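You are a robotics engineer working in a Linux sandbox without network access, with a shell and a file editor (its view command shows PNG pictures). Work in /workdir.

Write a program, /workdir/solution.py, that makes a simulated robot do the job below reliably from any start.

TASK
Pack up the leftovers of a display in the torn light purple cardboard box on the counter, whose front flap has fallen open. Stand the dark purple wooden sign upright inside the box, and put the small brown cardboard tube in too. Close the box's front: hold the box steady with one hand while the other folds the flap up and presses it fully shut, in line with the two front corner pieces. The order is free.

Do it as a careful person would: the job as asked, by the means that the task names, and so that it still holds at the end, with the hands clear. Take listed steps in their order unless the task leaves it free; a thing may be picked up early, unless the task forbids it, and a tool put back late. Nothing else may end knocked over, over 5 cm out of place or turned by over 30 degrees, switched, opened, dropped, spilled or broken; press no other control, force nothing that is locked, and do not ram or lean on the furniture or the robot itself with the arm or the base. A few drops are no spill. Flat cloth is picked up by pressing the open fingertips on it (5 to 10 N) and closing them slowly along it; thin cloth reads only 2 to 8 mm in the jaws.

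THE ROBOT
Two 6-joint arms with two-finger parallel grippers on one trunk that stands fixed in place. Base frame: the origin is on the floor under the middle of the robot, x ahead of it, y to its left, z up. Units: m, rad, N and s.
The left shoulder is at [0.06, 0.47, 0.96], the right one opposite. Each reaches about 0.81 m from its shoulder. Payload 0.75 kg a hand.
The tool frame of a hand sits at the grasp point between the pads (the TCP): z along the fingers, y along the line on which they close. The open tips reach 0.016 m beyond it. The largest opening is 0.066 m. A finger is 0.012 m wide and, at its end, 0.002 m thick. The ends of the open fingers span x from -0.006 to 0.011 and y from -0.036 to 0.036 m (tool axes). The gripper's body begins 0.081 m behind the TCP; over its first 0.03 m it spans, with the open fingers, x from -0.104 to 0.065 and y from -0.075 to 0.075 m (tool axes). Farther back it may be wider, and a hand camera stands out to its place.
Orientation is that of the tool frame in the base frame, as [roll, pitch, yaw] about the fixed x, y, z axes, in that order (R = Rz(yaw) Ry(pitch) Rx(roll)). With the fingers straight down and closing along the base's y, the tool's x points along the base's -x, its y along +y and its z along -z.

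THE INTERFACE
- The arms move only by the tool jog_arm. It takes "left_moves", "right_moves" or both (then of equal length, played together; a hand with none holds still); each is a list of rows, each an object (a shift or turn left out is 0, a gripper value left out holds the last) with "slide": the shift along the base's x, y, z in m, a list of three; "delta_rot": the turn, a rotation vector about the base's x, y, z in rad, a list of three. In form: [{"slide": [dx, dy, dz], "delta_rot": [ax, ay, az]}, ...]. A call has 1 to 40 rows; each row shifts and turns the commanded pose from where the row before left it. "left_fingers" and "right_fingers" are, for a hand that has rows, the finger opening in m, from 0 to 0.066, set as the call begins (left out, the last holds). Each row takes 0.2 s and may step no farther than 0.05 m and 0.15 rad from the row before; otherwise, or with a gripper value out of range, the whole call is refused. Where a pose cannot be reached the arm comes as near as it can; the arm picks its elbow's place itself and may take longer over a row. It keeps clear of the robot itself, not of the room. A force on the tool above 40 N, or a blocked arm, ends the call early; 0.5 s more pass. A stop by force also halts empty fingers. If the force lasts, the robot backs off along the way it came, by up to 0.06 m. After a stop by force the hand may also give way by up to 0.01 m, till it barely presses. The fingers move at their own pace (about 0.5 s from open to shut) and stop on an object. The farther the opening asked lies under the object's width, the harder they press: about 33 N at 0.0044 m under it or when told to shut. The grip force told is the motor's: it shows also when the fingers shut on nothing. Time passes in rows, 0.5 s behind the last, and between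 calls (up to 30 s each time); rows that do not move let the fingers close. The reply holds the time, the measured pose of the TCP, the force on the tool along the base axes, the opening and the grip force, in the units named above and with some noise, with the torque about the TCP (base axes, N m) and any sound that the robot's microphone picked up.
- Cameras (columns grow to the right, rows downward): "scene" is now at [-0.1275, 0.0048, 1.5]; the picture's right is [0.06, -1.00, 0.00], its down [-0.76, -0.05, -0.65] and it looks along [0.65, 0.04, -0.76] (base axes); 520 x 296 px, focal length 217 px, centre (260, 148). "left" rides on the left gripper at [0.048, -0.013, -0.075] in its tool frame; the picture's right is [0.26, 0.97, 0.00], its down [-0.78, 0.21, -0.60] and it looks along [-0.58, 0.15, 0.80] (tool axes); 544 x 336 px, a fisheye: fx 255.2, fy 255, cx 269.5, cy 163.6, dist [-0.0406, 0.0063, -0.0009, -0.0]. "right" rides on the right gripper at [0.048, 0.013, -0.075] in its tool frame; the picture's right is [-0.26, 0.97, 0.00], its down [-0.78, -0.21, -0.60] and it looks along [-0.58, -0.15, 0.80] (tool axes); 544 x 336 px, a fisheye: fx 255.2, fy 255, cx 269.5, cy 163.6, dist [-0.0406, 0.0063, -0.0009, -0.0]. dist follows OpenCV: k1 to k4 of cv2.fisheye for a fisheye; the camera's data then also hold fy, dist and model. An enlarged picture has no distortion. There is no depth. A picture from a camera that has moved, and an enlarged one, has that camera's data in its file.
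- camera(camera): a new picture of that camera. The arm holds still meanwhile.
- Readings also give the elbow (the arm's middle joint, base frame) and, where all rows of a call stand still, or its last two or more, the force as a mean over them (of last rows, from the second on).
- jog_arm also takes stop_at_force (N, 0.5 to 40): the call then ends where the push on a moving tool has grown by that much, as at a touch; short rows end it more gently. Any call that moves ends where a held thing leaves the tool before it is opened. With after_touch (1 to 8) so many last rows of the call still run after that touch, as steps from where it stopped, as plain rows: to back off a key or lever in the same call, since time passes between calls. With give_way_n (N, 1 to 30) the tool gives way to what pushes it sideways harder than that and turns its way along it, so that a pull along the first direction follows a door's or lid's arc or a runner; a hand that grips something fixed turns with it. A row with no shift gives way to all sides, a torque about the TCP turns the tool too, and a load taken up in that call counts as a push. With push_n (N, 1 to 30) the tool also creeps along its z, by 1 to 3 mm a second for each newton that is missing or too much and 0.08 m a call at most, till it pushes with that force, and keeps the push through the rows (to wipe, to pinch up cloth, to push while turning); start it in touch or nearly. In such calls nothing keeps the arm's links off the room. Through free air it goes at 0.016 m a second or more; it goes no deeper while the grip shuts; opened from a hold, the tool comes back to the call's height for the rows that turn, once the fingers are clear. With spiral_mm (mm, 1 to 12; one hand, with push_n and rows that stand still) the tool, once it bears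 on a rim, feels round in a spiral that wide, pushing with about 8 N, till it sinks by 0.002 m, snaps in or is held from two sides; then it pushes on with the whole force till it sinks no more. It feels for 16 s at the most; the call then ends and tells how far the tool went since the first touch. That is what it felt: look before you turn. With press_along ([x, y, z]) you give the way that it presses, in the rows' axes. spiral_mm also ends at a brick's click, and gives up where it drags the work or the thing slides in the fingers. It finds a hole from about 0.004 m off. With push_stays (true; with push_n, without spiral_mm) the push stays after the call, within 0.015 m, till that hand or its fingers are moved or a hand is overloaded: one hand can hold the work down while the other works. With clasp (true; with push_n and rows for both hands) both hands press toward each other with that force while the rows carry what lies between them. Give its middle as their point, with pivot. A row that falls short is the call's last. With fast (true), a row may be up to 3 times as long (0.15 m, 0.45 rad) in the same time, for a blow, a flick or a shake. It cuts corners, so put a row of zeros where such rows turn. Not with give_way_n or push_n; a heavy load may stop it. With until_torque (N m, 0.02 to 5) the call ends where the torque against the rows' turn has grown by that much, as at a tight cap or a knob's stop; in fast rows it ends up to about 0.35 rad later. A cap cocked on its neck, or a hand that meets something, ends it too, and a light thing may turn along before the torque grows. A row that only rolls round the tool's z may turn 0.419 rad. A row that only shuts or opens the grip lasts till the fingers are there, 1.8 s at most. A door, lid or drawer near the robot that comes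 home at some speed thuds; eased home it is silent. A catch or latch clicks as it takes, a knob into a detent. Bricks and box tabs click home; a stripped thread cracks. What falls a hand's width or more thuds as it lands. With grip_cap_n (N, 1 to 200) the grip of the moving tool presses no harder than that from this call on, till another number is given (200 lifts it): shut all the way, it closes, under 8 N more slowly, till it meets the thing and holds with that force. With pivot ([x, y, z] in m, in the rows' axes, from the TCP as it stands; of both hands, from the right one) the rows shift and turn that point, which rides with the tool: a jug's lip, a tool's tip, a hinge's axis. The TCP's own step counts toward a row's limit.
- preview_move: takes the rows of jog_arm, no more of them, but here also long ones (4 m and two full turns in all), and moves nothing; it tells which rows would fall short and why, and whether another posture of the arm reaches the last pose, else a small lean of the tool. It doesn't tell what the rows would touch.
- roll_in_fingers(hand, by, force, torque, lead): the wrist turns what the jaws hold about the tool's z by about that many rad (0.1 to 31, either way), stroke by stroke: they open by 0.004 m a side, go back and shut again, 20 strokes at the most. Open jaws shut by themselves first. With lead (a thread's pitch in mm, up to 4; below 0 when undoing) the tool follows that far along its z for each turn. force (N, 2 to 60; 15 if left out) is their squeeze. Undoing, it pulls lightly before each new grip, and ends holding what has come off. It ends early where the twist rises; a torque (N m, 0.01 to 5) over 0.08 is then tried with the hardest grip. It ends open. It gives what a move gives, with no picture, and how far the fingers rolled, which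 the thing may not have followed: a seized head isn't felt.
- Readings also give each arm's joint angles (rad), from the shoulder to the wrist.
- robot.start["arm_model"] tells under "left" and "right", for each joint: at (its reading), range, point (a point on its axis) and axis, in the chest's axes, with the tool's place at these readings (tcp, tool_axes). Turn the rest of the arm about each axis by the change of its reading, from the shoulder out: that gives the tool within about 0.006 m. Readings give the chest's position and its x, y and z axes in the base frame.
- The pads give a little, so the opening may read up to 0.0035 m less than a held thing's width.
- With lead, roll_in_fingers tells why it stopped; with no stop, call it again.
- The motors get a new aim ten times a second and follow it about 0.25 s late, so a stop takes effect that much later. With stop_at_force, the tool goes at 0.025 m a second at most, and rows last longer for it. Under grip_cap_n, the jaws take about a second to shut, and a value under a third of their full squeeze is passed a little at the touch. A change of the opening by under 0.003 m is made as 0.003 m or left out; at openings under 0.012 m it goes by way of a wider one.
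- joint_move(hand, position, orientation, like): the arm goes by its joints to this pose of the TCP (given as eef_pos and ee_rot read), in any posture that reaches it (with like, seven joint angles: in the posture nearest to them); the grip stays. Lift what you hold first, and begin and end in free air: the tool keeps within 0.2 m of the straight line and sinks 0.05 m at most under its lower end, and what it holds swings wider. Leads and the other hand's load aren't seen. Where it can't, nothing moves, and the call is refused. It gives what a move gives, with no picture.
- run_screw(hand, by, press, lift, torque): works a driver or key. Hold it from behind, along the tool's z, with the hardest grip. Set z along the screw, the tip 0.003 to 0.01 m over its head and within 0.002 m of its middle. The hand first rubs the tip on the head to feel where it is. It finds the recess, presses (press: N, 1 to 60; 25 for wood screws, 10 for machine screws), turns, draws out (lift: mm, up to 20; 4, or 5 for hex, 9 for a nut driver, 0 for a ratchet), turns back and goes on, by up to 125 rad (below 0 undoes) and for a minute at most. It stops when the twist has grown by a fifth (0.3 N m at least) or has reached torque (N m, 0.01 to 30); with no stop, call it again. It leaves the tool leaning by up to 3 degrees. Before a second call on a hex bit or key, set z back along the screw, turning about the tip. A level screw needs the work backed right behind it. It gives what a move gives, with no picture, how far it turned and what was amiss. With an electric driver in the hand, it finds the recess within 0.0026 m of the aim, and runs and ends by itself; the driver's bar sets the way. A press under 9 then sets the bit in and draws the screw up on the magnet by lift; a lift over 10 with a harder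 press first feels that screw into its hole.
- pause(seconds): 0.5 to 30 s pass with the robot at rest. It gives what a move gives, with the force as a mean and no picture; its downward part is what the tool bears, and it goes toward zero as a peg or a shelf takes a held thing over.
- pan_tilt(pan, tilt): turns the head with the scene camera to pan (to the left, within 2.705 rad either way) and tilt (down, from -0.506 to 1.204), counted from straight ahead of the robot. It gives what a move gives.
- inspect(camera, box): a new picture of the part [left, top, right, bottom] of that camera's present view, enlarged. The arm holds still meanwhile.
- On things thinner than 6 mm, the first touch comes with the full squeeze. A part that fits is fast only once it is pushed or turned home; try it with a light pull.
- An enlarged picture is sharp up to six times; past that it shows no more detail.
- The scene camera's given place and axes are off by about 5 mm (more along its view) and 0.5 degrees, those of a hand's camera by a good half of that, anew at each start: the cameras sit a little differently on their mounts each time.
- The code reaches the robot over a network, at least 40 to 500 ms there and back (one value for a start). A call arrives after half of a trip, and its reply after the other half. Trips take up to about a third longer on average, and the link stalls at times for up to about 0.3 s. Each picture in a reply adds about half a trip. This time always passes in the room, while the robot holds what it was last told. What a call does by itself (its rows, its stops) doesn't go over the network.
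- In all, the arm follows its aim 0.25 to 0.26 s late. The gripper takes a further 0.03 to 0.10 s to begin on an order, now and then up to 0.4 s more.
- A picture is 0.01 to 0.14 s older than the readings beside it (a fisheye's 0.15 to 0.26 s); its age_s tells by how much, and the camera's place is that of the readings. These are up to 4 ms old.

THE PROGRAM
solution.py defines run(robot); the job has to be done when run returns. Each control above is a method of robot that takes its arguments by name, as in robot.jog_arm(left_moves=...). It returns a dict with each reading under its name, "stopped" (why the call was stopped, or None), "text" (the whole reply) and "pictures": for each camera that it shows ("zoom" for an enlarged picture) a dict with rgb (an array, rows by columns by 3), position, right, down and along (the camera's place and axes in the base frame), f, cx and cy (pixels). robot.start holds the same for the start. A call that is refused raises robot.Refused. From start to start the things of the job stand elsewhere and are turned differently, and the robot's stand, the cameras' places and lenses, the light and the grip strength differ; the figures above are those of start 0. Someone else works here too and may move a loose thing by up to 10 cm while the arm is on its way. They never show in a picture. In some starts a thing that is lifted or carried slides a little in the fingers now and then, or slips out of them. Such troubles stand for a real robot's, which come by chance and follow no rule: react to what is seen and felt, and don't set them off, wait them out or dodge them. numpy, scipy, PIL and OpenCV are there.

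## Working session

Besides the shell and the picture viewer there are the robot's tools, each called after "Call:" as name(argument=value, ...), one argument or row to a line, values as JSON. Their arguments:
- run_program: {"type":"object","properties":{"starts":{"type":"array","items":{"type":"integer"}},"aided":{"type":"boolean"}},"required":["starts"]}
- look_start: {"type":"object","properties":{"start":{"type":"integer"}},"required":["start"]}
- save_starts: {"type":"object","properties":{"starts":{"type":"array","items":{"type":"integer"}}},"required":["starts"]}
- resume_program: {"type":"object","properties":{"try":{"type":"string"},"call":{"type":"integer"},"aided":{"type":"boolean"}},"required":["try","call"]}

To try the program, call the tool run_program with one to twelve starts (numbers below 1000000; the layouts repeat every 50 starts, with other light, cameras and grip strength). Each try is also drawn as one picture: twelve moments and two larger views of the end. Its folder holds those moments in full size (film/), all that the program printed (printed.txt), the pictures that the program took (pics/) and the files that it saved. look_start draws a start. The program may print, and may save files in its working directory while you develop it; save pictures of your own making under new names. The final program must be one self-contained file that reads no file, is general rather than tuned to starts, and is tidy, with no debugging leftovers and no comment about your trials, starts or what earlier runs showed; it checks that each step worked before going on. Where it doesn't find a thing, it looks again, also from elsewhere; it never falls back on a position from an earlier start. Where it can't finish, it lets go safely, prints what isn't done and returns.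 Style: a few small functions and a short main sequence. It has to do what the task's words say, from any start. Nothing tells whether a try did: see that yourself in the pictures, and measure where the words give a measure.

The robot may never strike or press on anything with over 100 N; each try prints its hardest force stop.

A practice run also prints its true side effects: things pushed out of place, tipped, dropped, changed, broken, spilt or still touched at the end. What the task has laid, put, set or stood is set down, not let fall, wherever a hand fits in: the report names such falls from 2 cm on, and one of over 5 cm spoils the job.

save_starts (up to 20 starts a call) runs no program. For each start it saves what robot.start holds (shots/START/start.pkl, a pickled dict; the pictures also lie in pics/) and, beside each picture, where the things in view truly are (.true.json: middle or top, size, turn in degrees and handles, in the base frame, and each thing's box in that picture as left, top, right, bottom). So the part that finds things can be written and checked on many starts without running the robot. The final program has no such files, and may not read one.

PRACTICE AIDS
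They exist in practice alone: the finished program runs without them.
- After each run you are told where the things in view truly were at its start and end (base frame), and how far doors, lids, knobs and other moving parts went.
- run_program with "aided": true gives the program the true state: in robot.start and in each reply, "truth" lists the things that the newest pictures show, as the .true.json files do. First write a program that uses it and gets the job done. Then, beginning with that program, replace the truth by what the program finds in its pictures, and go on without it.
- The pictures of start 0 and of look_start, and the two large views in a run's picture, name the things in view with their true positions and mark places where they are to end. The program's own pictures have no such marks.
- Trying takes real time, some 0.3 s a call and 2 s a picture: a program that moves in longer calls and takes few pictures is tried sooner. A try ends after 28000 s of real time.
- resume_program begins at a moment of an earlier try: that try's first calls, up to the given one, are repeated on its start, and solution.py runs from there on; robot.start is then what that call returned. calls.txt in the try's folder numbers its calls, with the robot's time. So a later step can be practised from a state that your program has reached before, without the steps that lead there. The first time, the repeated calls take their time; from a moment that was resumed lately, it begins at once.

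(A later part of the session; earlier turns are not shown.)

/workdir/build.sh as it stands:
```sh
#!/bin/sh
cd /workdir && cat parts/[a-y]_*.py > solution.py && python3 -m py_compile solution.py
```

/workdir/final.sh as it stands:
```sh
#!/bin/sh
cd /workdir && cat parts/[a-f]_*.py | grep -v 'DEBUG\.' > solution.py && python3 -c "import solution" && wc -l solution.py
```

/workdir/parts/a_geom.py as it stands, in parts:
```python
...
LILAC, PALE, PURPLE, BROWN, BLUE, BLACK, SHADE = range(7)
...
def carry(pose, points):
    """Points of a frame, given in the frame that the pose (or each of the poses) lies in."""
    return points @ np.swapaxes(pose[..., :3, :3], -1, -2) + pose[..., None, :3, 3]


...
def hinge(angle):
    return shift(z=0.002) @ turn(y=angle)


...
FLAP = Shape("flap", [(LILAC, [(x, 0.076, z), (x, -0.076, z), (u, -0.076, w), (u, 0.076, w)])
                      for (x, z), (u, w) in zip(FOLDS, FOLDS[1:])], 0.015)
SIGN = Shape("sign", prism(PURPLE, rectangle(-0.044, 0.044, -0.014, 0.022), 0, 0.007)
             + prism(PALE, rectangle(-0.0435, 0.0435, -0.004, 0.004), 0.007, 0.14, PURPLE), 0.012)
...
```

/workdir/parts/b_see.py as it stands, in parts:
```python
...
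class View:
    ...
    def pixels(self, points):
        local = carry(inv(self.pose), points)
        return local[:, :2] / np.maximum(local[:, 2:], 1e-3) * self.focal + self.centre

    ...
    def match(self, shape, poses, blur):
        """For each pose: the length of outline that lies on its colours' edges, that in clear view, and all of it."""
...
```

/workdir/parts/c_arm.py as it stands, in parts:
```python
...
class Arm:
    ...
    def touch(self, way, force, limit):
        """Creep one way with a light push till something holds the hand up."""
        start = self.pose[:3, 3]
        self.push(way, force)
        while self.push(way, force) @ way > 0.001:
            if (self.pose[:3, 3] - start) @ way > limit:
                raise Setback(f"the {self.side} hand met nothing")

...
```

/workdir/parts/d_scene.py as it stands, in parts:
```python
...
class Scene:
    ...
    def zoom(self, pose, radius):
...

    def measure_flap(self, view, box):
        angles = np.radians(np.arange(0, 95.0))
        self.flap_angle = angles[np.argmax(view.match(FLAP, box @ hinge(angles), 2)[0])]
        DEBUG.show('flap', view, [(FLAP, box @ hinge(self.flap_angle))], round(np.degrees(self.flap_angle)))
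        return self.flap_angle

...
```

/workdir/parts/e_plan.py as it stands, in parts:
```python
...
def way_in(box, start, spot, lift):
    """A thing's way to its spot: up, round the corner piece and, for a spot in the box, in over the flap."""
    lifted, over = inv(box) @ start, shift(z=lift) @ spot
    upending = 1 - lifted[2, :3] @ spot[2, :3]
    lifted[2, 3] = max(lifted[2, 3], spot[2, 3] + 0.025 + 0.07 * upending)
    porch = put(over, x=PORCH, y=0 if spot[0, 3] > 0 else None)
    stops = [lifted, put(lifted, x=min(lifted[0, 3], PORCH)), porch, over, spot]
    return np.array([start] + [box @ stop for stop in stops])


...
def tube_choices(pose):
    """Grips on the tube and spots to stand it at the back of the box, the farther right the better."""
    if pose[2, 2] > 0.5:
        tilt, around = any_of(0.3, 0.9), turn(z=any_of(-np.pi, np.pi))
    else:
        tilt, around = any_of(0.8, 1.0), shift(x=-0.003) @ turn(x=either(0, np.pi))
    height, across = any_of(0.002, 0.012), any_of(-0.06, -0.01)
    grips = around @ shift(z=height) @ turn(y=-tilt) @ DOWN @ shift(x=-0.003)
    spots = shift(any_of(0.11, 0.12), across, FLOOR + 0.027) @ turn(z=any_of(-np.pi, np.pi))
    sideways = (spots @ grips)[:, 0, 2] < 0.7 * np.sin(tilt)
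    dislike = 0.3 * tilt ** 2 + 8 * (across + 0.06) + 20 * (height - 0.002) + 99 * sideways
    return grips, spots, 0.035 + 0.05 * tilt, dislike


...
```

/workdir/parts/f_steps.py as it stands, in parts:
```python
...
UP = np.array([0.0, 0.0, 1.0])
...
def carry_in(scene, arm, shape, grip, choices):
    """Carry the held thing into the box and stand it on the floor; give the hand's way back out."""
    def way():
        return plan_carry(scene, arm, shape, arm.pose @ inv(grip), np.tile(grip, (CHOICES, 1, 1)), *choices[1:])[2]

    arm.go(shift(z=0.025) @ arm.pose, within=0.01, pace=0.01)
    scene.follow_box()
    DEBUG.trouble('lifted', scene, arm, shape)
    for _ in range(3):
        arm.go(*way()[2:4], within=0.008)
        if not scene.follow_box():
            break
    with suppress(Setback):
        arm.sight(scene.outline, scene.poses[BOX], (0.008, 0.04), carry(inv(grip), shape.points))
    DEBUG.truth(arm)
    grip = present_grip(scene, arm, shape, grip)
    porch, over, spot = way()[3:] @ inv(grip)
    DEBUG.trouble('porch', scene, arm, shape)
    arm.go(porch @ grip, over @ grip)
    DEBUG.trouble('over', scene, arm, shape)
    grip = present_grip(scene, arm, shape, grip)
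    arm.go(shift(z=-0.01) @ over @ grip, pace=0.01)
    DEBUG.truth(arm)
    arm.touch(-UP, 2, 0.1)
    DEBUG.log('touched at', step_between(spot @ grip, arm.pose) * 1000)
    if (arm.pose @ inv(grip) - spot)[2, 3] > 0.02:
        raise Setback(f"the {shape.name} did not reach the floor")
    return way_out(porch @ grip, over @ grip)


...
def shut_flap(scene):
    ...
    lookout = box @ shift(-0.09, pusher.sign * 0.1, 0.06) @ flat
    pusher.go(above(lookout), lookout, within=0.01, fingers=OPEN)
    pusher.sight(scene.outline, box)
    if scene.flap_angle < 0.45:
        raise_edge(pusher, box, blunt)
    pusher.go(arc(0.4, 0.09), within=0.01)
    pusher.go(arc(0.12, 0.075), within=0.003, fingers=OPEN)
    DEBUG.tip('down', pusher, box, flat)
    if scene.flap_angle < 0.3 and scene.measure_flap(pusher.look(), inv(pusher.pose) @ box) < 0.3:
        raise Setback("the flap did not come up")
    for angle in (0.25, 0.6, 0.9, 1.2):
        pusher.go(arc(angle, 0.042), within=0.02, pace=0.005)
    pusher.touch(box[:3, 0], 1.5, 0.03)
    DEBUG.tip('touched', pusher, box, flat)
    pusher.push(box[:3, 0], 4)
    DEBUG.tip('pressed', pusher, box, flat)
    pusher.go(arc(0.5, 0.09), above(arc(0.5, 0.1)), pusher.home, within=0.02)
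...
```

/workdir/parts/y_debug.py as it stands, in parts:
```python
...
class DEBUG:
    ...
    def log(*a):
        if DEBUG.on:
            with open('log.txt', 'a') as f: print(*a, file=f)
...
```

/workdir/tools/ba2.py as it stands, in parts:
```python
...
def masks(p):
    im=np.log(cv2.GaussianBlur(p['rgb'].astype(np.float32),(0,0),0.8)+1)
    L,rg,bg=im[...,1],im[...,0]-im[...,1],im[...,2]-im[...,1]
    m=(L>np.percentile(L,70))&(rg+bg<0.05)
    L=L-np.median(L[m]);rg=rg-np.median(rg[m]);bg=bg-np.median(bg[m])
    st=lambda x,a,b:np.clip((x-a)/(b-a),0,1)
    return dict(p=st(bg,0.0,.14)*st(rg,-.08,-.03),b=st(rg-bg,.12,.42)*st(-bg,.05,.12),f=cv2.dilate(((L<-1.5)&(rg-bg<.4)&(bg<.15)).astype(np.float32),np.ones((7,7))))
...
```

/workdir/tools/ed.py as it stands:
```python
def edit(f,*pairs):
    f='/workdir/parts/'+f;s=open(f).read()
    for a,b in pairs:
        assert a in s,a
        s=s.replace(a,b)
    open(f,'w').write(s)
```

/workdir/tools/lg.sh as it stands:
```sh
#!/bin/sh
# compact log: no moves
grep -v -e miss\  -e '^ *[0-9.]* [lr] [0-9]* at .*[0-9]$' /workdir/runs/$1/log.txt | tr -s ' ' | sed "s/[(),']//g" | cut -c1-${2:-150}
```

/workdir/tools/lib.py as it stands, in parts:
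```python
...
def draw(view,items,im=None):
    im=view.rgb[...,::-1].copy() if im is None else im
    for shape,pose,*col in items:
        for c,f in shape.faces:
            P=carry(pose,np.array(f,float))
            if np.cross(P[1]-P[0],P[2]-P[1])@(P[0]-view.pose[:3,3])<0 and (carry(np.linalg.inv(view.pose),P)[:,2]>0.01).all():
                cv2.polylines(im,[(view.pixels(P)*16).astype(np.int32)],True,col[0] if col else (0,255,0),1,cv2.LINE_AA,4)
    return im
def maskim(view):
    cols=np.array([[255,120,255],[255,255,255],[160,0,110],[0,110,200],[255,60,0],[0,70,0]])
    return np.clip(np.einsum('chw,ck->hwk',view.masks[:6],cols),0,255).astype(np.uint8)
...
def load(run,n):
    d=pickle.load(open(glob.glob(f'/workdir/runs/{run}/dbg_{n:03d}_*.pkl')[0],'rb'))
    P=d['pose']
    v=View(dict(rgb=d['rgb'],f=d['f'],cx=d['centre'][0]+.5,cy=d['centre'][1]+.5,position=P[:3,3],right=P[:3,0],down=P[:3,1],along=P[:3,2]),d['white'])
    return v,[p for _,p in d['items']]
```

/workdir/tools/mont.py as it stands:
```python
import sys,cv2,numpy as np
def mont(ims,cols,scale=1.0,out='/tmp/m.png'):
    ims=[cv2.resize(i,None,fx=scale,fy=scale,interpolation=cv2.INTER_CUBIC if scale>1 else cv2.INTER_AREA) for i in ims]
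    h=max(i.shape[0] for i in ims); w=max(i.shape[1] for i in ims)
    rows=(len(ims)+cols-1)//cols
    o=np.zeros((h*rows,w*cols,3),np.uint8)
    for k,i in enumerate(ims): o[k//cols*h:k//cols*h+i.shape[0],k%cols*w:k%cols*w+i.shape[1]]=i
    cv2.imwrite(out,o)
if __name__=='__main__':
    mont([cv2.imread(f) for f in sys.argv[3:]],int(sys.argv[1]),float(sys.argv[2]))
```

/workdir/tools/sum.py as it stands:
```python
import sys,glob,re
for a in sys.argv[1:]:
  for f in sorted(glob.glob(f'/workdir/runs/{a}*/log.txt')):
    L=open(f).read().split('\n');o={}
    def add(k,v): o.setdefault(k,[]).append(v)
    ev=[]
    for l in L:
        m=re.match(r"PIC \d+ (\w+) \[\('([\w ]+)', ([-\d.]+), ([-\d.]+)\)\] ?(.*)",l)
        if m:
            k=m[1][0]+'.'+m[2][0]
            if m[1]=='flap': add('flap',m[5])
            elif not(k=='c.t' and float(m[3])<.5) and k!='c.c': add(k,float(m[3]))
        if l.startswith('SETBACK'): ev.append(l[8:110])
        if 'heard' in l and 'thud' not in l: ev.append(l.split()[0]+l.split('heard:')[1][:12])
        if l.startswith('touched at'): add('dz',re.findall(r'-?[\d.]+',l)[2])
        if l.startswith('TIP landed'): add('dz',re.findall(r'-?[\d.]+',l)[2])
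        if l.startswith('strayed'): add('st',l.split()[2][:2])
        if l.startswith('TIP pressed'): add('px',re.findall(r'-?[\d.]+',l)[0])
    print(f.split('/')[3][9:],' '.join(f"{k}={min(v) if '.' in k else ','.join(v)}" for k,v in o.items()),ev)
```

View /tmp/m.png

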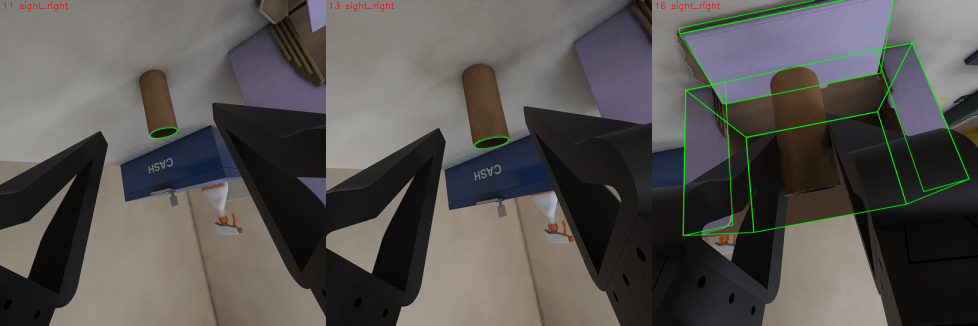

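```bash
cd /workdir && python3 - <<'E'
import cv2,numpy as np,glob
a=cv2.imread('runs/025_start12026/film/03_60s.png');b=cv2.imread('runs/025_start12026/film/11_348s.png')
h,w=a.shape[:2]
c=lambda im:cv2.resize(im[int(.22*h):int(.65*h),int(.38*w):int(.72*w)],(480,346),interpolation=cv2.INTER_CUBIC)
f=[cv2.resize(cv2.imread(glob.glob(p)[0]),(346,346)) for p in('runs/025_start6006/dbg_037*png',)]
cv2.imwrite('/tmp/m.png',np.hstack([c(a),c(b)]+f))
E
tools/lg.sh 025_start12026 110 | grep -e "confirm .box" -e STEP -e "PLAN tube r" | awk '/confirm .box/{k=substr($7,1,4); if(k==p) next; p=k} {print}'; for f in runs/02[1-5]*/log.txt; do grep "PLAN tube" $f | sed -n 4p | tr -d '[]' | awk '{printf "%s/%s/%s/%s ", $6,$13,$14,$4}'; done
```

```text
PIC 1 confirm [box 0.44 1.48] [409.6 -11.3 860. ] 2
PIC 2 confirm [box 0.58 1.46] [407. -9.9 860. ] 2
STEP tube
PLAN tube right 0.91 [21 10 20 16] [85 33 24] [110 -14] 42
PLAN tube right 1.0 [23 6 15 16] [98 32 23] [110 -18] 42
PLAN tube right 0.92 [96 6 15 16] [92 38 29] [110 -18] 42
PIC 17 confirm [box 0.53 1.77] [441.8 -13.1 860. ] 18
STEP tube
PLAN tube right 1.15 [26 8 11 16] [40 32 23] [110 -26] 49
PLAN tube right 1.39 [46 4 17 13] [35 26 17] [113 -24] 49
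PLAN tube right 1.25 [99 4 17 13] [105 29 21] [113 -24] 49
STEP sign
STEP flap
PIC 50 confirm [box 0.54 1.77] [446. -11.3 860. ] 19
13/-36/39/0.44 10/-56/32/0.38 11/-42/40/0.49 10/-59/32/0.34 9/-27/34/0.61 13/-36/39/0.47 13/-43/35/0.38 9/-49/33/0.41 10/-47/33/0.39 14/-37/35/0.56 8/-48/31/0.38 11/-54/33/0.38 12/-45/35/0.47 14/-38/39/0.5 10/-56/35/0.4 13/-49/35/0.38 7/-38/48/0.87 9/-31/35/0.61 -151/-22/46/970330414.27 13/-45/36/0.43 11/-31/35/0.6 8/-38/34/0.7 9/-38/38/0.59 10/-51/34/0.49 10/-40/33/0.54 11/-48/35/0.62 10/-58/34/0.44 9/-38/38/0.61 12/-41/35/0.58 7/-48/34/0.58 13/-37/38/0.53 10/-39/35/0.46 9/-36/35/0.66 10/-51/34/0.49 10/-51/34/0.62 7/-24/42/0.79 10/-32/35/0.65 6/-18/42/0.92 8/-52/34/0.52 10/-51/34/0.49 7/-59/29/0.49 10/-42/38/0.62 10/-40/36/0.52 11/-23/34/0.75 12/-44/37/0.51 10/-51/34/0.5 
```

View /tmp/m.png

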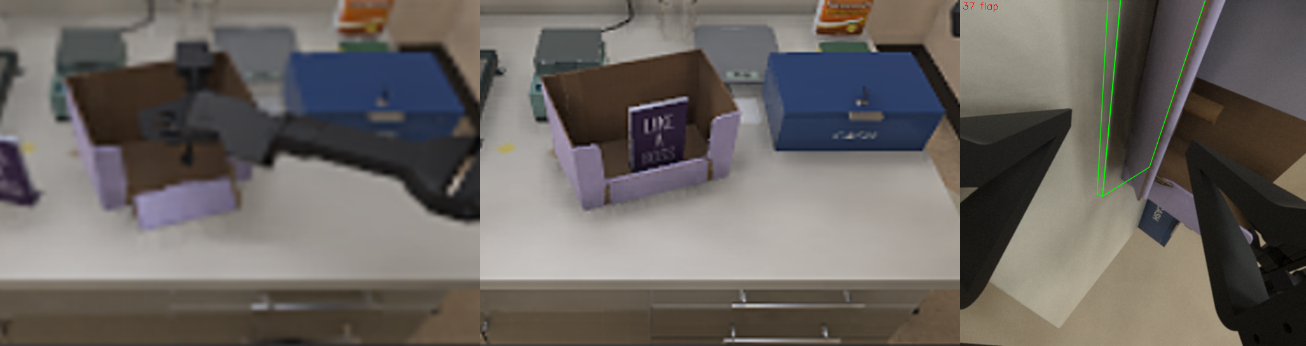

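```bash
cd /workdir && cat > /tmp/t.py <<'E'
exec(open('/workdir/tools/lib.py').read())
import re
up=[];dn=[];ang=[]
P=np.mgrid[-0.056:-0.047:0.002,-0.04:0.041:0.01,0.005:1].reshape(3,-1).T
def cov(v,box):
    px=np.float32(v.pixels(carry(box,P)))[None]
    return cv2.remap(v.masks[LILAC],px,None,cv2.INTER_LINEAR).mean()
for f in sorted(glob.glob('/workdir/runs/02[1-5]*/log.txt')):
    run=f.split('/')[3];L=open(f).read().split('\n');k=0
    for l in L:
        if l.startswith('TIP down') and k==0: k=1
        m=re.match(r"PIC (\d+) flap .* (\d+)$",l)
        if m and k==1:
            k=2;n=int(m[1]);v,(p,)=load(run,n);box=p@inv(hinge(np.radians(int(m[2]))))
            up.append(cov(v,box));A=np.arange(95.)
            ang.append([A[np.argmax(v.match(FLAP,box@hinge(np.radians(A)),b)[0])] for b in(2,8)])
            v,(p,)=load(run,n-1);dn.append(cov(v,p))
print(np.sort(up)[-6:],np.sort(dn)[:6],np.sort(ang,0)[:6].T,len(up))
E
python3 /tmp/t.py; rm -f cwd.txt
```

```text
[0. 0. 0. 0. 0. 0.] [0.2553 0.3224 0.3554 0.4667 0.482  0.5074] [[ 0.  8. 16. 30. 31. 31.]
 [30. 31. 31. 32. 32. 32.]] 44
```

```bash
cd /workdir && sed -i 's/dn.append(cov(v,p))/dn.append(-A[np.argmax(v.match(FLAP,p@hinge(np.radians(A)),8)[0])])/' /tmp/t.py && python3 /tmp/t.py && python3 - <<'E'
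exec(open('tools/ed.py').read())
edit('d_scene.py',
("def measure_flap(self, view, box):","def measure_flap(self, view, box, blur=2):"),
("box @ hinge(angles), 2)","box @ hinge(angles), blur)"))
edit('f_steps.py',
("inv(pusher.pose) @ box) < 0.3","inv(pusher.pose) @ box, blur=8) < 0.3"),
("arm.touch(-UP, 2, 0.1)","arm.touch(-UP, 2, 0.14)"))
edit('e_plan.py',
("y=0 if spot[0, 3] > 0 else None)","y=0 if spot[0, 3] > 0 else None, z=spot[2, 3] + min(lift, 0.06))"),
("0.035 + 0.05 * tilt","0.03 + 0.09 * tilt"))
E
python3 tools/plans.py; rm -f cwd.txt
```

```text
[0. 0. 0. 0. 0. 0.] [-14.  -9.  -8.  -7.  -7.  -7.] [[ 0.  8. 16. 30. 31. 31.]
 [30. 31. 31. 32. 32. 32.]] 44
0 38 r 1.18 [12  5  7 14] [50 26 43] [111 -30] 33 -0.1
0 18 r 0.98 [20 17 20 14] [37 32 22] [112 -12] 46 -0.1
0 26 r 0.96 [21 16 16 14] [80 29 19] [112 -19] 48 0.0
min gaps [10  5  7 11] slack [32 26 19]
1 28 l 2.47 [97  2  6  8] [34 28 17] [81 34] 55 -0.3
1 13 l 2.04 [99  9 14  6] [33 21  9] [87 43] 41 0.1
1 38 l 1.88 [12  8 13  6] [105  22   9] [66 37] 41 0.8
1 19 l 1.51 [99  7 14  9] [32 28 15] [62 33] 41 0.7
1 29 l 1.51 [99  5 10 10] [53 25 12] [79 36] 40 0.7
1 0 l 1.41 [99  6 17 13] [16 27 14] [67 29] 38 -0.8
1 6 l 1.39 [99 14 16  5] [94 24 12] [ 71 -23] 50 0.6
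1 36 l 1.36 [99  6 13 10] [102  29  16] [65 33] 41 0.7
1 31 l 1.34 [99  8 17  5] [72 36 22] [67 40] 33 0.8
min gaps [6 2 6 4] slack [12 12  9]
```

```bash
cd /workdir && ./build.sh
```

```text
(no output)
```

Call:
run_program(
  starts=[12026,6006,20038,21018,22028,23013,24026,25012],
)

```text
start 12026: the program ran to its end; ended at 252 s after 170 calls; force stops 0; side effects: none; picture: runs/026_start12026/film.png
truly, at the start (base frame, m): desk sign middle [0.442, 0.253, 0.93], turned -106.0 degrees; torn display box top [0.481, 0.0, 0.864], turned -90.0 degrees; spent label core middle [0.384, -0.19, 0.887], turned -46.0 degrees; torn display box middle [0.479, 0.0, 0.945], turned -90.0 degrees; torn box flap middle [0.375, -0.008, 0.869], turned to 0.3 degrees (shut 88.0, open 0.0); price checker switch middle [0.556, 0.488, 0.899], turned to 12.0 degrees (shut -12.0, open 12.0); void key middle [0.556, 0.41, 0.898], slid to -0.0 (shut 0.0, open 0.003); clear key middle [0.556, 0.35, 0.898], slid to -0.0 (shut 0.0, open 0.003); cash box lid middle [0.637, -0.33, 0.95], turned to -0.0 degrees (shut 0.0, open 105.0); mint swirl lid middle [0.6, 0.615, 0.883], turned -90.0 degrees; mint lip balm tester middle [0.6, 0.615, 0.866], turned -90.0 degrees
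truly, at the end (base frame, m): desk sign middle [0.483, -0.02, 0.934], turned -81.0 degrees; torn display box top [0.489, 0.0, 0.864], turned -89.0 degrees; torn display box middle [0.487, -0.001, 0.945], turned -89.0 degrees; torn box flap middle [0.419, -0.009, 0.893], turned to 88.0 degrees (shut 88.0, open 0.0); clear key middle [0.556, 0.35, 0.898], slid to -0.0 (shut 0.0, open 0.003); void key middle [0.556, 0.41, 0.898], slid to -0.0 (shut 0.0, open 0.003); price checker switch middle [0.556, 0.488, 0.899], turned to 12.0 degrees (shut -12.0, open 12.0); cash box lid middle [0.637, -0.33, 0.95], turned to -0.0 degrees (shut 0.0, open 105.0); cash box middle [0.64, -0.33, 0.897], turned -90.0 degrees
truly, parts that move: torn box flap turns from 88 (shut) to 0 (open) degrees: 0.3 at the start, 0.1 to 88 on the way, 88 at the end; price checker switch turns from -12 (shut) to 12 (open) degrees: 12 at the start, 12 to 12 on the way, 12 at the end; void key slides from 0 (shut) to 3 (open) mm: -0 at the start, -0 to -0 on the way, -0 at the end; clear key slides from 0 (shut) to 3 (open) mm: -0 at the start, -0 to -0 on the way, -0 at the end; cash box lid turns from 0 (shut) to 105 (open) degrees: -0 at the start, -0 to -0 on the way, -0 at the end; cash box key turns from 0 (shut) to 90 (open) degrees: 0 at the start, 0 to 0 on the way, 0 at the end; top supply chest drawer slides from 0 (shut) to 615 (open) mm: 0 at the start, 0 to 0 on the way, 0 at the end; second supply chest drawer slides from 0 (shut) to 615 (open) mm: 0 at the start, 0 to 0 on the way, 0 at the end

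start 6006: the program ran to its end; ended at 259 s after 171 calls; force stops 0; side effects: none; picture: runs/026_start6006/film.png
truly, at the start (base frame, m): desk sign middle [0.303, 0.146, 0.93], turned -179.0 degrees; torn display box top [0.481, -0.05, 0.864], turned -90.0 degrees; spent label core middle [0.495, -0.373, 0.887], turned 29.0 degrees; torn display box middle [0.479, -0.05, 0.945], turned -90.0 degrees; torn box flap middle [0.375, -0.058, 0.869], turned to 0.3 degrees (shut 88.0, open 0.0); price checker switch middle [0.556, 0.438, 0.899], turned to 12.0 degrees (shut -12.0, open 12.0); void key middle [0.556, 0.36, 0.898], slid to -0.0 (shut 0.0, open 0.003); clear key middle [0.556, 0.3, 0.898], slid to -0.0 (shut 0.0, open 0.003); mint swirl lid middle [0.6, 0.565, 0.883], turned -90.0 degrees; cash box key middle [0.572, -0.38, 0.946], turned to 0.0 degrees (shut 0.0, open 90.0); lemon swirl lid middle [0.6, 0.64, 0.883], turned -90.0 degrees
truly, at the end (base frame, m): desk sign middle [0.48, -0.054, 0.934], turned 94.0 degrees; torn display box top [0.489, -0.047, 0.864], turned -91.0 degrees; torn display box middle [0.487, -0.048, 0.945], turned -91.0 degrees; torn box flap middle [0.418, -0.053, 0.893], turned to 88.0 degrees (shut 88.0, open 0.0); void key middle [0.556, 0.36, 0.898], slid to -0.0 (shut 0.0, open 0.003); clear key middle [0.556, 0.3, 0.898], slid to -0.0 (shut 0.0, open 0.003); price checker switch middle [0.556, 0.438, 0.899], turned to 12.0 degrees (shut -12.0, open 12.0); cash box lid middle [0.637, -0.38, 0.95], turned to -0.0 degrees (shut 0.0, open 105.0); cash box middle [0.64, -0.38, 0.897], turned -90.0 degrees
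truly, parts that move: torn box flap turns from 88 (shut) to 0 (open) degrees: 0.3 at the start, 0.1 to 88 on the way, 88 at the end; price checker switch turns from -12 (shut) to 12 (open) degrees: 12 at the start, 12 to 12 on the way, 12 at the end; void key slides from 0 (shut) to 3 (open) mm: -0 at the start, -0 to -0 on the way, -0 at the end; clear key slides from 0 (shut) to 3 (open) mm: -0 at the start, -0 to -0 on the way, -0 at the end; cash box key turns from 0 (shut) to 90 (open) degrees: 0 at the start, 0 to 0 on the way, 0 at the end; cash box lid turns from 0 (shut) to 105 (open) degrees: -0 at the start, -0 to -0 on the way, -0 at the end; top supply chest drawer slides from 0 (shut) to 615 (open) mm: 0 at the start, 0 to 0 on the way, 0 at the end; second supply chest drawer slides from 0 (shut) to 615 (open) mm: 0 at the start, 0 to 0 on the way, 0 at the end

start 20038: the program ran to its end; ended at 282 s after 176 calls; force stops 0; side effects: none; picture: runs/026_start20038/film.png
truly, at the start (base frame, m): desk sign middle [0.47, 0.122, 0.93], turned -179.0 degrees; torn display box top [0.481, -0.05, 0.864], turned -90.0 degrees; spent label core middle [0.507, -0.244, 0.887], turned -143.0 degrees; torn display box middle [0.479, -0.05, 0.945], turned -90.0 degrees; torn box flap middle [0.375, -0.058, 0.869], turned to 0.3 degrees (shut 88.0, open 0.0); cash box key middle [0.572, -0.38, 0.946], turned to 0.0 degrees (shut 0.0, open 90.0); price checker switch middle [0.556, 0.438, 0.899], turned to 12.0 degrees (shut -12.0, open 12.0); void key middle [0.556, 0.36, 0.898], slid to -0.0 (shut 0.0, open 0.003); clear key middle [0.556, 0.3, 0.898], slid to -0.0 (shut 0.0, open 0.003); cash box lid middle [0.637, -0.38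, 0.95], turned to -0.0 degrees (shut 0.0, open 105.0); mint swirl lid middle [0.6, 0.565, 0.883], turned -90.0 degrees; mint lip balm tester middle [0.6, 0.565, 0.866], turned -90.0 degrees; lemon swirl lid middle [0.6, 0.64, 0.883], turned -90.0 degrees; cash box middle [0.64, -0.38, 0.897], turned -90.0 degrees
truly, at the end (base frame, m): desk sign middle [0.495, -0.006, 0.934], turned 99.0 degrees; torn display box top [0.493, -0.047, 0.864], turned -90.0 degrees; spent label core middle [0.52, -0.084, 0.894], turned 157.0 degrees; torn display box middle [0.491, -0.047, 0.945], turned -90.0 degrees; torn box flap middle [0.423, -0.053, 0.893], turned to 88.0 degrees (shut 88.0, open 0.0); void key middle [0.556, 0.36, 0.898], slid to -0.0 (shut 0.0, open 0.003); clear key middle [0.556, 0.3, 0.898], slid to -0.0 (shut 0.0, open 0.003); price checker switch middle [0.556, 0.438, 0.899], turned to 12.0 degrees (shut -12.0, open 12.0); cash box lid middle [0.637, -0.38, 0.95], turned to -0.0 degrees (shut 0.0, open 105.0); cash box middle [0.64, -0.38, 0.897], turned -90.0 degrees
truly, parts that move: torn box flap turns from 88 (shut) to 0 (open) degrees: 0.3 at the start, 0.1 to 88 on the way, 88 at the end; cash box key turns from 0 (shut) to 90 (open) degrees: 0 at the start, 0 to 0 on the way, 0 at the end; price checker switch turns from -12 (shut) to 12 (open) degrees: 12 at the start, 12 to 12 on the way, 12 at the end; void key slides from 0 (shut) to 3 (open) mm: -0 at the start, -0 to -0 on the way, -0 at the end; clear key slides from 0 (shut) to 3 (open) mm: -0 at the start, -0 to -0 on the way, -0 at the end; cash box lid turns from 0 (shut) to 105 (open) degrees: -0 at the start, -0 to -0 on the way, -0 at the end; top supply chest drawer slides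 from 0 (shut) to 615 (open) mm: 0 at the start, 0 to 0 on the way, 0 at the end; second supply chest drawer slides from 0 (shut) to 615 (open) mm: 0 at the start, 0 to 0 on the way, 0 at the end

start 21018: the program ran to its end; ended at 278 s after 167 calls; force stops 0; side effects: none; picture: runs/026_start21018/film.png
truly, at the start (base frame, m): desk sign middle [0.399, 0.31, 0.93], turned -67.0 degrees; torn display box top [0.481, 0.0, 0.864], turned -90.0 degrees; spent label core middle [0.514, -0.222, 0.887], turned -117.0 degrees; torn display box middle [0.479, 0.0, 0.945], turned -90.0 degrees; torn box flap middle [0.375, -0.008, 0.869], turned to 0.3 degrees (shut 88.0, open 0.0); price checker switch middle [0.556, 0.488, 0.899], turned to 12.0 degrees (shut -12.0, open 12.0); void key middle [0.556, 0.41, 0.898], slid to -0.0 (shut 0.0, open 0.003); clear key middle [0.556, 0.35, 0.898], slid to -0.0 (shut 0.0, open 0.003); cash box lid middle [0.637, -0.33, 0.95], turned to -0.0 degrees (shut 0.0, open 105.0); mint swirl lid middle [0.6, 0.615, 0.883], turned -90.0 degrees; mint lip balm tester middle [0.6, 0.615, 0.866], turned -90.0 degrees
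truly, at the end (base frame, m): desk sign middle [0.483, -0.034, 0.934], turned -84.0 degrees; torn display box top [0.491, -0.002, 0.864], turned -92.0 degrees; torn display box middle [0.488, -0.002, 0.945], turned -92.0 degrees; torn box flap middle [0.42, -0.006, 0.893], turned to 88.0 degrees (shut 88.0, open 0.0); clear key middle [0.556, 0.35, 0.898], slid to -0.0 (shut 0.0, open 0.003); void key middle [0.556, 0.41, 0.898], slid to -0.0 (shut 0.0, open 0.003); price checker switch middle [0.556, 0.488, 0.899], turned to 12.0 degrees (shut -12.0, open 12.0); cash box lid middle [0.637, -0.33, 0.95], turned to -0.0 degrees (shut 0.0, open 105.0); cash box middle [0.64, -0.33, 0.897], turned -90.0 degrees
truly, parts that move: torn box flap turns from 88 (shut) to 0 (open) degrees: 0.3 at the start, 0.2 to 88 on the way, 88 at the end; price checker switch turns from -12 (shut) to 12 (open) degrees: 12 at the start, 12 to 12 on the way, 12 at the end; void key slides from 0 (shut) to 3 (open) mm: -0 at the start, -0 to -0 on the way, -0 at the end; clear key slides from 0 (shut) to 3 (open) mm: -0 at the start, -0 to -0 on the way, -0 at the end; cash box lid turns from 0 (shut) to 105 (open) degrees: -0 at the start, -0 to -0 on the way, -0 at the end; cash box key turns from 0 (shut) to 90 (open) degrees: 0 at the start, 0 to 0 on the way, 0 at the end; top supply chest drawer slides from 0 (shut) to 615 (open) mm: 0 at the start, 0 to 0 on the way, 0 at the end; second supply chest drawer slides from 0 (shut) to 615 (open) mm: 0 at the start, 0 to 0 on the way, 0 at the end

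start 22028: the program ran to its end; ended at 301 s after 167 calls; force stops 0; side effects: none; picture: runs/026_start22028/film.png
truly, at the start (base frame, m): desk sign middle [0.379, 0.072, 0.93], turned -33.0 degrees; torn display box top [0.439, -0.152, 0.864], turned -94.0 degrees; spent label core middle [0.281, -0.396, 0.887], turned 130.0 degrees; torn display box middle [0.437, -0.152, 0.945], turned -94.0 degrees; torn box flap middle [0.332, -0.154, 0.869], turned to 0.5 degrees (shut 88.0, open 0.0); price checker switch middle [0.506, 0.387, 0.899], turned to 12.0 degrees (shut -12.0, open 12.0); void key middle [0.506, 0.31, 0.898], slid to -0.0 (shut 0.0, open 0.003); mint swirl lid middle [0.55, 0.515, 0.883], turned -90.0 degrees; mint lip balm tester middle [0.55, 0.515, 0.866], turned -90.0 degrees; cash box key middle [0.522, -0.43, 0.946], turned to 0.0 degrees (shut 0.0, open 90.0); lemon swirl lid middle [0.55, 0.59, 0.883], turned -90.0 degrees; clear key middle [0.506, 0.25, 0.898], slid to -0.0 (shut 0.0, open 0.003); lemon lip balm tester middle [0.55, 0.59, 0.866], turned -90.0 degrees; cash box lid middle [0.587, -0.43, 0.95], turned to -0.0 degrees (shut 0.0, open 105.0); mint lip balm middle [0.55, 0.705, 0.877], turned -85.0 degrees
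truly, at the end (base frame, m): desk sign middle [0.444, -0.118, 0.934], turned -76.0 degrees; torn display box top [0.449, -0.154, 0.864], turned -95.0 degrees; spent label core middle [0.479, -0.207, 0.892], turned 152.0 degrees; torn display box middle [0.446, -0.154, 0.945], turned -95.0 degrees; torn box flap middle [0.378, -0.155, 0.893], turned to 88.0 degrees (shut 88.0, open 0.0); cash box key middle [0.522, -0.43, 0.946], turned to 0.0 degrees (shut 0.0, open 90.0); price checker switch middle [0.506, 0.387, 0.899], turned to 12.0 degrees (shut -12.0, open 12.0); void key middle [0.506, 0.31, 0.898], slid to -0.0 (shut 0.0, open 0.003); clear key middle [0.506, 0.25, 0.898], slid to -0.0 (shut 0.0, open 0.003); cash box lid middle [0.587, -0.43, 0.95], turned to -0.0 degrees (shut 0.0, open 105.0); cash box middle [0.59, -0.43, 0.897], turned -90.0 degrees; mint swirl lid middle [0.55, 0.515, 0.883], turned -90.0 degrees; mint lip balm tester middle [0.55, 0.515, 0.866], turned -90.0 degrees; lemon swirl lid middle [0.55, 0.59, 0.883], turned -90.0 degrees
truly, parts that move: torn box flap turns from 88 (shut) to 0 (open) degrees: 0.5 at the start, 0 to 88 on the way, 88 at the end; price checker switch turns from -12 (shut) to 12 (open) degrees: 12 at the start, 12 to 12 on the way, 12 at the end; void key slides from 0 (shut) to 3 (open) mm: -0 at the start, -0 to -0 on the way, -0 at the end; cash box key turns from 0 (shut) to 90 (open) degrees: 0 at the start, 0 to 0 on the way, 0 at the end; clear key slides from 0 (shut) to 3 (open) mm: -0 at the start, -0 to -0 on the way, -0 at the end; cash box lid turns from 0 (shut) to 105 (open) degrees: -0 at the start, -0 to -0 on the way, -0 at the end; top supply chest drawer slides from 0 (shut) to 615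 (open) mm: 0 at the start, 0 to 0 on the way, 0 at the end; second supply chest drawer slides from 0 (shut) to 615 (open) mm: 0 at the start, 0 to 0 on the way, 0 at the end

start 23013: the program ran to its end; ended at 297 s after 207 calls; force stops 0; side effects: none; picture: runs/026_start23013/film.png
truly, at the start (base frame, m): desk sign middle [0.467, 0.183, 0.93], turned 153.0 degrees; torn display box top [0.417, -0.093, 0.864], turned -108.0 degrees; spent label core middle [0.248, -0.349, 0.887], turned -78.0 degrees; torn display box middle [0.415, -0.093, 0.945], turned -108.0 degrees; torn box flap middle [0.313, -0.069, 0.869], turned to 0.3 degrees (shut 88.0, open 0.0); price checker switch middle [0.506, 0.387, 0.899], turned to 12.0 degrees (shut -12.0, open 12.0); void key middle [0.506, 0.31, 0.898], slid to -0.0 (shut 0.0, open 0.003); mint swirl lid middle [0.55, 0.515, 0.883], turned -90.0 degrees; mint lip balm tester middle [0.55, 0.515, 0.866], turned -90.0 degrees; lemon swirl lid middle [0.55, 0.59, 0.883], turned -90.0 degrees; lemon lip balm tester middle [0.55, 0.59, 0.866], turned -90.0 degrees; mint lip balm middle [0.55, 0.705, 0.877], turned -85.0 degrees
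truly, at the end (base frame, m): desk sign middle [0.441, -0.09, 0.934], turned 147.0 degrees; torn display box top [0.43, -0.089, 0.864], turned -111.0 degrees; spent label core middle [0.439, -0.136, 0.891], turned -55.0 degrees; torn display box middle [0.428, -0.088, 0.945], turned -111.0 degrees; torn box flap middle [0.362, -0.07, 0.893], turned to 88.0 degrees (shut 88.0, open 0.0); price checker switch middle [0.506, 0.387, 0.899], turned to 12.0 degrees (shut -12.0, open 12.0); void key middle [0.506, 0.31, 0.898], slid to -0.0 (shut 0.0, open 0.003); clear key middle [0.506, 0.25, 0.898], slid to -0.0 (shut 0.0, open 0.003); cash box lid middle [0.587, -0.43, 0.95], turned to -0.0 degrees (shut 0.0, open 105.0); mint swirl lid middle [0.55, 0.515, 0.883], turned -90.0 degrees; cash box middle [0.59, -0.43, 0.897], turned -90.0 degrees; mint lip balm tester middle [0.55, 0.515, 0.866], turned -90.0 degrees; lemon swirl lid middle [0.55, 0.59, 0.883], turned -90.0 degrees
truly, parts that move: torn box flap turns from 88 (shut) to 0 (open) degrees: 0.3 at the start, 0.3 to 88 on the way, 88 at the end; price checker switch turns from -12 (shut) to 12 (open) degrees: 12 at the start, 12 to 12 on the way, 12 at the end; void key slides from 0 (shut) to 3 (open) mm: -0 at the start, -0 to -0 on the way, -0 at the end; cash box lid turns from 0 (shut) to 105 (open) degrees: -0 at the start, -0 to -0 on the way, -0 at the end; cash box key turns from 0 (shut) to 90 (open) degrees: 0 at the start, 0 to 0 on the way, 0 at the end; clear key slides from 0 (shut) to 3 (open) mm: -0 at the start, -0 to -0 on the way, -0 at the end; top supply chest drawer slides from 0 (shut) to 615 (open) mm: 0 at the start, 0 to 0 on the way, 0 at the end; second supply chest drawer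 slides from 0 (shut) to 615 (open) mm: 0 at the start, 0 to 0 on the way, 0 at the end
Setback: the left arm was stopped: stopped in row 5 (left hand): the held thing left the tool; the commanded pose is now the measured one

start 24026: the program ran to its end; ended at 300 s after 176 calls; force stops 0; side effects: none; picture: runs/026_start24026/film.png
truly, at the start (base frame, m): desk sign middle [0.442, 0.253, 0.93], turned -106.0 degrees; torn display box top [0.481, 0.0, 0.864], turned -90.0 degrees; spent label core middle [0.384, -0.19, 0.887], turned -46.0 degrees; torn display box middle [0.479, 0.0, 0.945], turned -90.0 degrees; torn box flap middle [0.375, -0.008, 0.869], turned to 0.3 degrees (shut 88.0, open 0.0); price checker switch middle [0.556, 0.488, 0.899], turned to 12.0 degrees (shut -12.0, open 12.0); void key middle [0.556, 0.41, 0.898], slid to -0.0 (shut 0.0, open 0.003); clear key middle [0.556, 0.35, 0.898], slid to -0.0 (shut 0.0, open 0.003); cash box lid middle [0.637, -0.33, 0.95], turned to -0.0 degrees (shut 0.0, open 105.0); mint swirl lid middle [0.6, 0.615, 0.883], turned -90.0 degrees; mint lip balm tester middle [0.6, 0.615, 0.866], turned -90.0 degrees
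truly, at the end (base frame, m): desk sign middle [0.476, 0.034, 0.934], turned -88.0 degrees; torn display box top [0.486, 0.0, 0.864], turned -90.0 degrees; spent label core middle [0.52, -0.03, 0.892], turned -42.0 degrees; torn display box middle [0.483, 0.0, 0.945], turned -90.0 degrees; torn box flap middle [0.415, -0.006, 0.893], turned to 88.0 degrees (shut 88.0, open 0.0); clear key middle [0.556, 0.35, 0.898], slid to -0.0 (shut 0.0, open 0.003); void key middle [0.556, 0.41, 0.898], slid to -0.0 (shut 0.0, open 0.003); price checker switch middle [0.556, 0.488, 0.899], turned to 12.0 degrees (shut -12.0, open 12.0); cash box lid middle [0.637, -0.33, 0.95], turned to -0.0 degrees (shut 0.0, open 105.0)
truly, parts that move: torn box flap turns from 88 (shut) to 0 (open) degrees: 0.3 at the start, 0.2 to 88 on the way, 88 at the end; price checker switch turns from -12 (shut) to 12 (open) degrees: 12 at the start, 12 to 12 on the way, 12 at the end; void key slides from 0 (shut) to 3 (open) mm: -0 at the start, -0 to -0 on the way, -0 at the end; clear key slides from 0 (shut) to 3 (open) mm: -0 at the start, -0 to -0 on the way, -0 at the end; cash box lid turns from 0 (shut) to 105 (open) degrees: -0 at the start, -0 to -0 on the way, -0 at the end; cash box key turns from 0 (shut) to 90 (open) degrees: 0 at the start, 0 to 0 on the way, 0 at the end; top supply chest drawer slides from 0 (shut) to 615 (open) mm: 0 at the start, 0 to 0 on the way, 0 at the end; second supply chest drawer slides from 0 (shut) to 615 (open) mm: 0 at the start, 0 to 0 on the way, 0 at the end

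start 25012: the program ran to its end; ended at 318 s after 169 calls; force stops 0; side effects: none; picture: runs/026_start25012/film.png
truly, at the start (base frame, m): desk sign middle [0.254, 0.13, 0.93], turned 62.0 degrees; torn display box top [0.43, -0.075, 0.864], turned -96.0 degrees; spent label core middle [0.285, -0.279, 0.887], turned -71.0 degrees; torn display box middle [0.428, -0.075, 0.945], turned -96.0 degrees; torn box flap middle [0.323, -0.072, 0.869], turned to 0.3 degrees (shut 88.0, open 0.0); price checker switch middle [0.506, 0.437, 0.899], turned to 12.0 degrees (shut -12.0, open 12.0); void key middle [0.506, 0.36, 0.898], slid to -0.0 (shut 0.0, open 0.003); clear key middle [0.506, 0.3, 0.898], slid to -0.0 (shut 0.0, open 0.003); mint swirl lid middle [0.55, 0.565, 0.883], turned -90.0 degrees; cash box key middle [0.522, -0.38, 0.946], turned to 0.0 degrees (shut 0.0, open 90.0); mint lip balm tester middle [0.55, 0.565, 0.866], turned -90.0 degrees; lemon swirl lid middle [0.55, 0.64, 0.883], turned -90.0 degrees; cash box lid middle [0.587, -0.38, 0.95], turned to -0.0 degrees (shut 0.0, open 105.0)
truly, at the end (base frame, m): desk sign middle [0.454, -0.043, 0.934], turned 52.0 degrees; torn display box top [0.438, -0.071, 0.864], turned -97.0 degrees; spent label core middle [0.468, -0.114, 0.892], turned -59.0 degrees; torn display box middle [0.436, -0.071, 0.945], turned -97.0 degrees; torn box flap middle [0.367, -0.069, 0.893], turned to 88.0 degrees (shut 88.0, open 0.0); void key middle [0.506, 0.36, 0.898], slid to -0.0 (shut 0.0, open 0.003); clear key middle [0.506, 0.3, 0.898], slid to -0.0 (shut 0.0, open 0.003); price checker switch middle [0.506, 0.437, 0.899], turned to 12.0 degrees (shut -12.0, open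 12.0); cash box lid middle [0.587, -0.38, 0.95], turned to -0.0 degrees (shut 0.0, open 105.0); cash box middle [0.59, -0.38, 0.897], turned -90.0 degrees; mint swirl lid middle [0.55, 0.565, 0.883], turned -90.0 degrees; mint lip balm tester middle [0.55, 0.565, 0.866], turned -90.0 degrees
truly, parts that move: torn box flap turns from 88 (shut) to 0 (open) degrees: 0.3 at the start, 0.1 to 88 on the way, 88 at the end; price checker switch turns from -12 (shut) to 12 (open) degrees: 12 at the start, 12 to 12 on the way, 12 at the end; void key slides from 0 (shut) to 3 (open) mm: -0 at the start, -0 to -0 on the way, -0 at the end; clear key slides from 0 (shut) to 3 (open) mm: -0 at the start, -0 to -0 on the way, -0 at the end; cash box key turns from 0 (shut) to 90 (open) degrees: 0 at the start, 0 to 0 on the way, 0 at the end; cash box lid turns from 0 (shut) to 105 (open) degrees: -0 at the start, -0 to -0 on the way, -0 at the end; top supply chest drawer slides from 0 (shut) to 615 (open) mm: 0 at the start, 0 to 0 on the way, 0 at the end; second supply chest drawer slides from 0 (shut) to 615 (open) mm: 0 at the start, 0 to 0 on the way, 0 at the end
```

```bash
cd /workdir && python3 tools/sum.py 026 | cut -c1-170; python3 - <<'E'
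import cv2,numpy as np,glob
o=[]
for s in 20038,21018,6006,12026:
    fs=sorted(glob.glob(f'runs/026_start{s}/pics/*zoom.png'))
    im=cv2.imread(fs[-1]); b=cv2.imread(f'runs/026_start{s}/film.png')[600:,640:]
    o.append(np.vstack([cv2.resize(im,(330,188)),cv2.resize(b,(330,206),interpolation=cv2.INTER_AREA)]))
cv2.imwrite('/tmp/m.png',np.hstack(o))
E
```

```text
12026 c.b=0.44 s.b=0.16 flap=3,3,3,48,87 c.s=0.47 c.t=0.57 s.t=0.93 st=1,0,0,0,0,1,1 dz=3.,7.8,1. s.s=0.57 h.s=0.61 px=0.1 []
20038 c.b=0.53 s.b=0.12 flap=3,3,3,49,88 c.s=0.62 c.t=0.9 s.t=0.93 st=0,0,0,2,0,0,0 dz=0.1,2.5,0.9 s.s=0.5 h.s=0.68 px=3.9 []
21018 c.b=0.55 s.b=0.39 flap=3,3,3,51,88 c.s=0.5 c.t=0.52 s.t=0.93 st=No,0,0,0,0,0,0 dz=2.6,0.5,3.2 s.s=0.64 h.s=0.62 px=0.8 []
22028 c.b=0.46 s.b=0.04 flap=2,3,3,36,88 c.s=0.52 c.t=0.85 s.t=0.95 st=No,0,1,0,0,1,0 dz=6.3,1.8,-1.9 s.s=0.6 h.s=0.6 px=1.2 []
23013 c.b=0.43 s.b=0.15 flap=3,3,3,3,30,88 c.s=0.5 c.t=0.76 s.t=0.95 st=No,0,0,1,0,1,0,0,0 dz=3.2,-1.7,8.8 s.s=0.55 h.s=0.65 px=0.2 ['the left arm was stopped: stopped in
24026 c.b=0.53 s.b=0.39 flap=3,3,3,33,88 c.s=0.58 c.t=0.5 s.t=0.95 st=No,0,0,0,0,1,0 dz=2.9,0.1,-0.6 s.s=0.64 h.s=0.71 px=2.5 []
25012 c.b=0.44 s.b=0.18 flap=3,3,3,38,88 c.s=0.61 c.t=0.87 s.t=0.95 st=No,0,0,1,0,0,0 dz=6.9,-1.7,6.1 s.s=0.57 h.s=0.73 px=0.6 []
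6006 c.b=0.52 s.b=0.14 flap=3,3,3,50,88 c.s=0.44 c.t=0.92 s.t=0.93 st=No,0,0,1,0,0,0 dz=1.3,1.1,1.2 s.s=0.54 h.s=0.77 px=1.5 []
```

View /tmp/m.png

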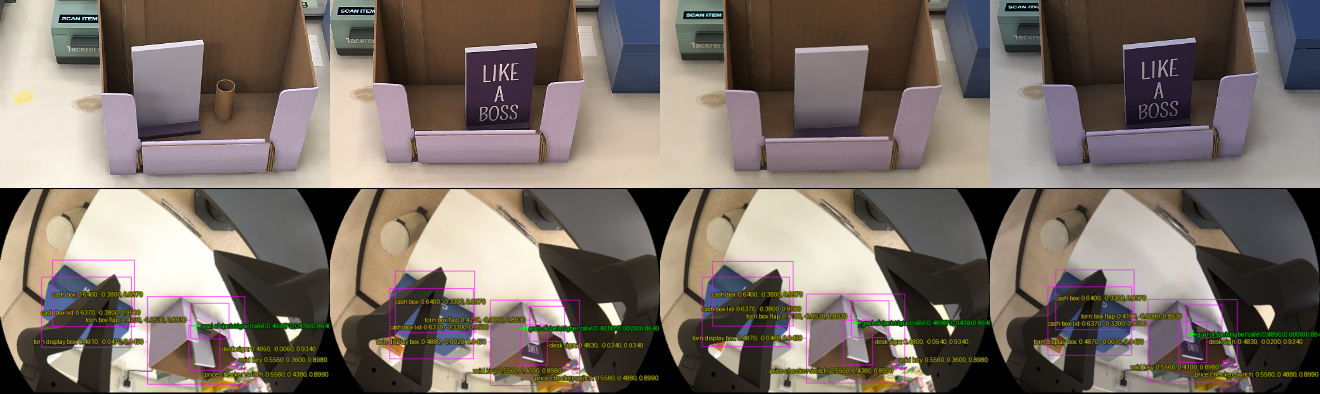

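```bash
cd /workdir && python3 - <<'E'
import glob,re,numpy as np
e=[];f_=[];sg=[];bx=[];ov=[]
for f in sorted(glob.glob('runs/02[3-6]*/log.txt')):
    L=open(f).read().split('\n')
    for i,l in enumerate(L):
        m=re.match(r"PIC \d+ confirm \[\('(\w+)', ([-\d.]+)",l)
        if not m: continue
        if m[1]=='tube' and "confirm [('sign'" in L[i-1]:
            (e if L[i+1].startswith('guess tube') else f_).append(float(m[2]))
        if m[1]=='sign' and L[i-1].startswith('guess') and not f.startswith('runs/023'): sg.append(float(m[2])); ov.append(float(L[i-1].split()[-1]))
        if m[1]=='box': bx.append(float(m[2]))
print('empty',np.sort(e)[-5:],'full',np.sort(f_)[:5],'sign',np.sort(sg)[:8],'overview',np.sort(ov)[:5],'box',np.sort(bx)[:4])
E
./final.sh; awk 'length>120' solution.py | wc -l; awk 'length>120{print FILENAME": "length": "$0}' parts/[a-f]*.py | grep -v DEBUG | cut -c1-175; python3 -m pyflakes solution.py 2>&1 | head -3
```

```text
empty [0.39 0.4  0.4  0.42 0.43] full [0.96 0.96 1.01 1.01 1.01] sign [0.4  0.41 0.43 0.44 0.46 0.46 0.47 0.47] overview [0.43 0.45 0.46 0.47 0.48] box [0.36 0.39 0.39 0.41]
903 solution.py
2
parts/c_arm.py: 122:         rolls = np.abs([np.arctan2(wrist[..., 0, 1], -wrist[..., 0, 0]), np.arctan2(wrist[..., 1, 2], -wrist[..., 2, 2])])
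parts/e_plan.py: 121:     return turn(y=-lean) @ turn(z=-arm.sign * np.pi / 2) @ DOWN @ shift(-0.004, arm.sign * (opening / 2 + 0.002), -0.014)
python3.13: No module named pyflakes
```

```bash
cd /workdir && cat > /tmp/t.py <<'E'
exec(open('/workdir/tools/lib.py').read())
import re
c=[]
for f in sorted(glob.glob('/workdir/runs/02[4-6]*/log.txt')):
    run=f.split('/')[3];L=open(f).read().split('\n');b=[]
    for i,l in enumerate(L):
        m=re.match(r"PIC (\d+) confirm \[\('sign', ([-\d.]+)",l)
        if m and L[i-1].startswith('guess'): b.append((float(m[2]),run,int(m[1])))
    c.append(min(b))
o=[]
for s,run,n in sorted(c)[:5]:
    v,(p,)=load(run,n);print(s,run,n)
    a=draw(v,[(SIGN,p)]);m=maskim(v);h,w=a.shape[:2];sl=slice(w//2-h//2,w//2+h//2)
    o.append(np.vstack([cv2.resize(x[:,sl],(210,210)) for x in(a,m)]))
cv2.imwrite('/tmp/m.png',np.hstack(o))
E
python3 /tmp/t.py; rm -f cwd.txt
```

```text
0.4 024_start128 41
0.43 025_start7008 41
0.44 026_start6006 41
0.46 025_start10018 8
0.47 024_start166 33
```

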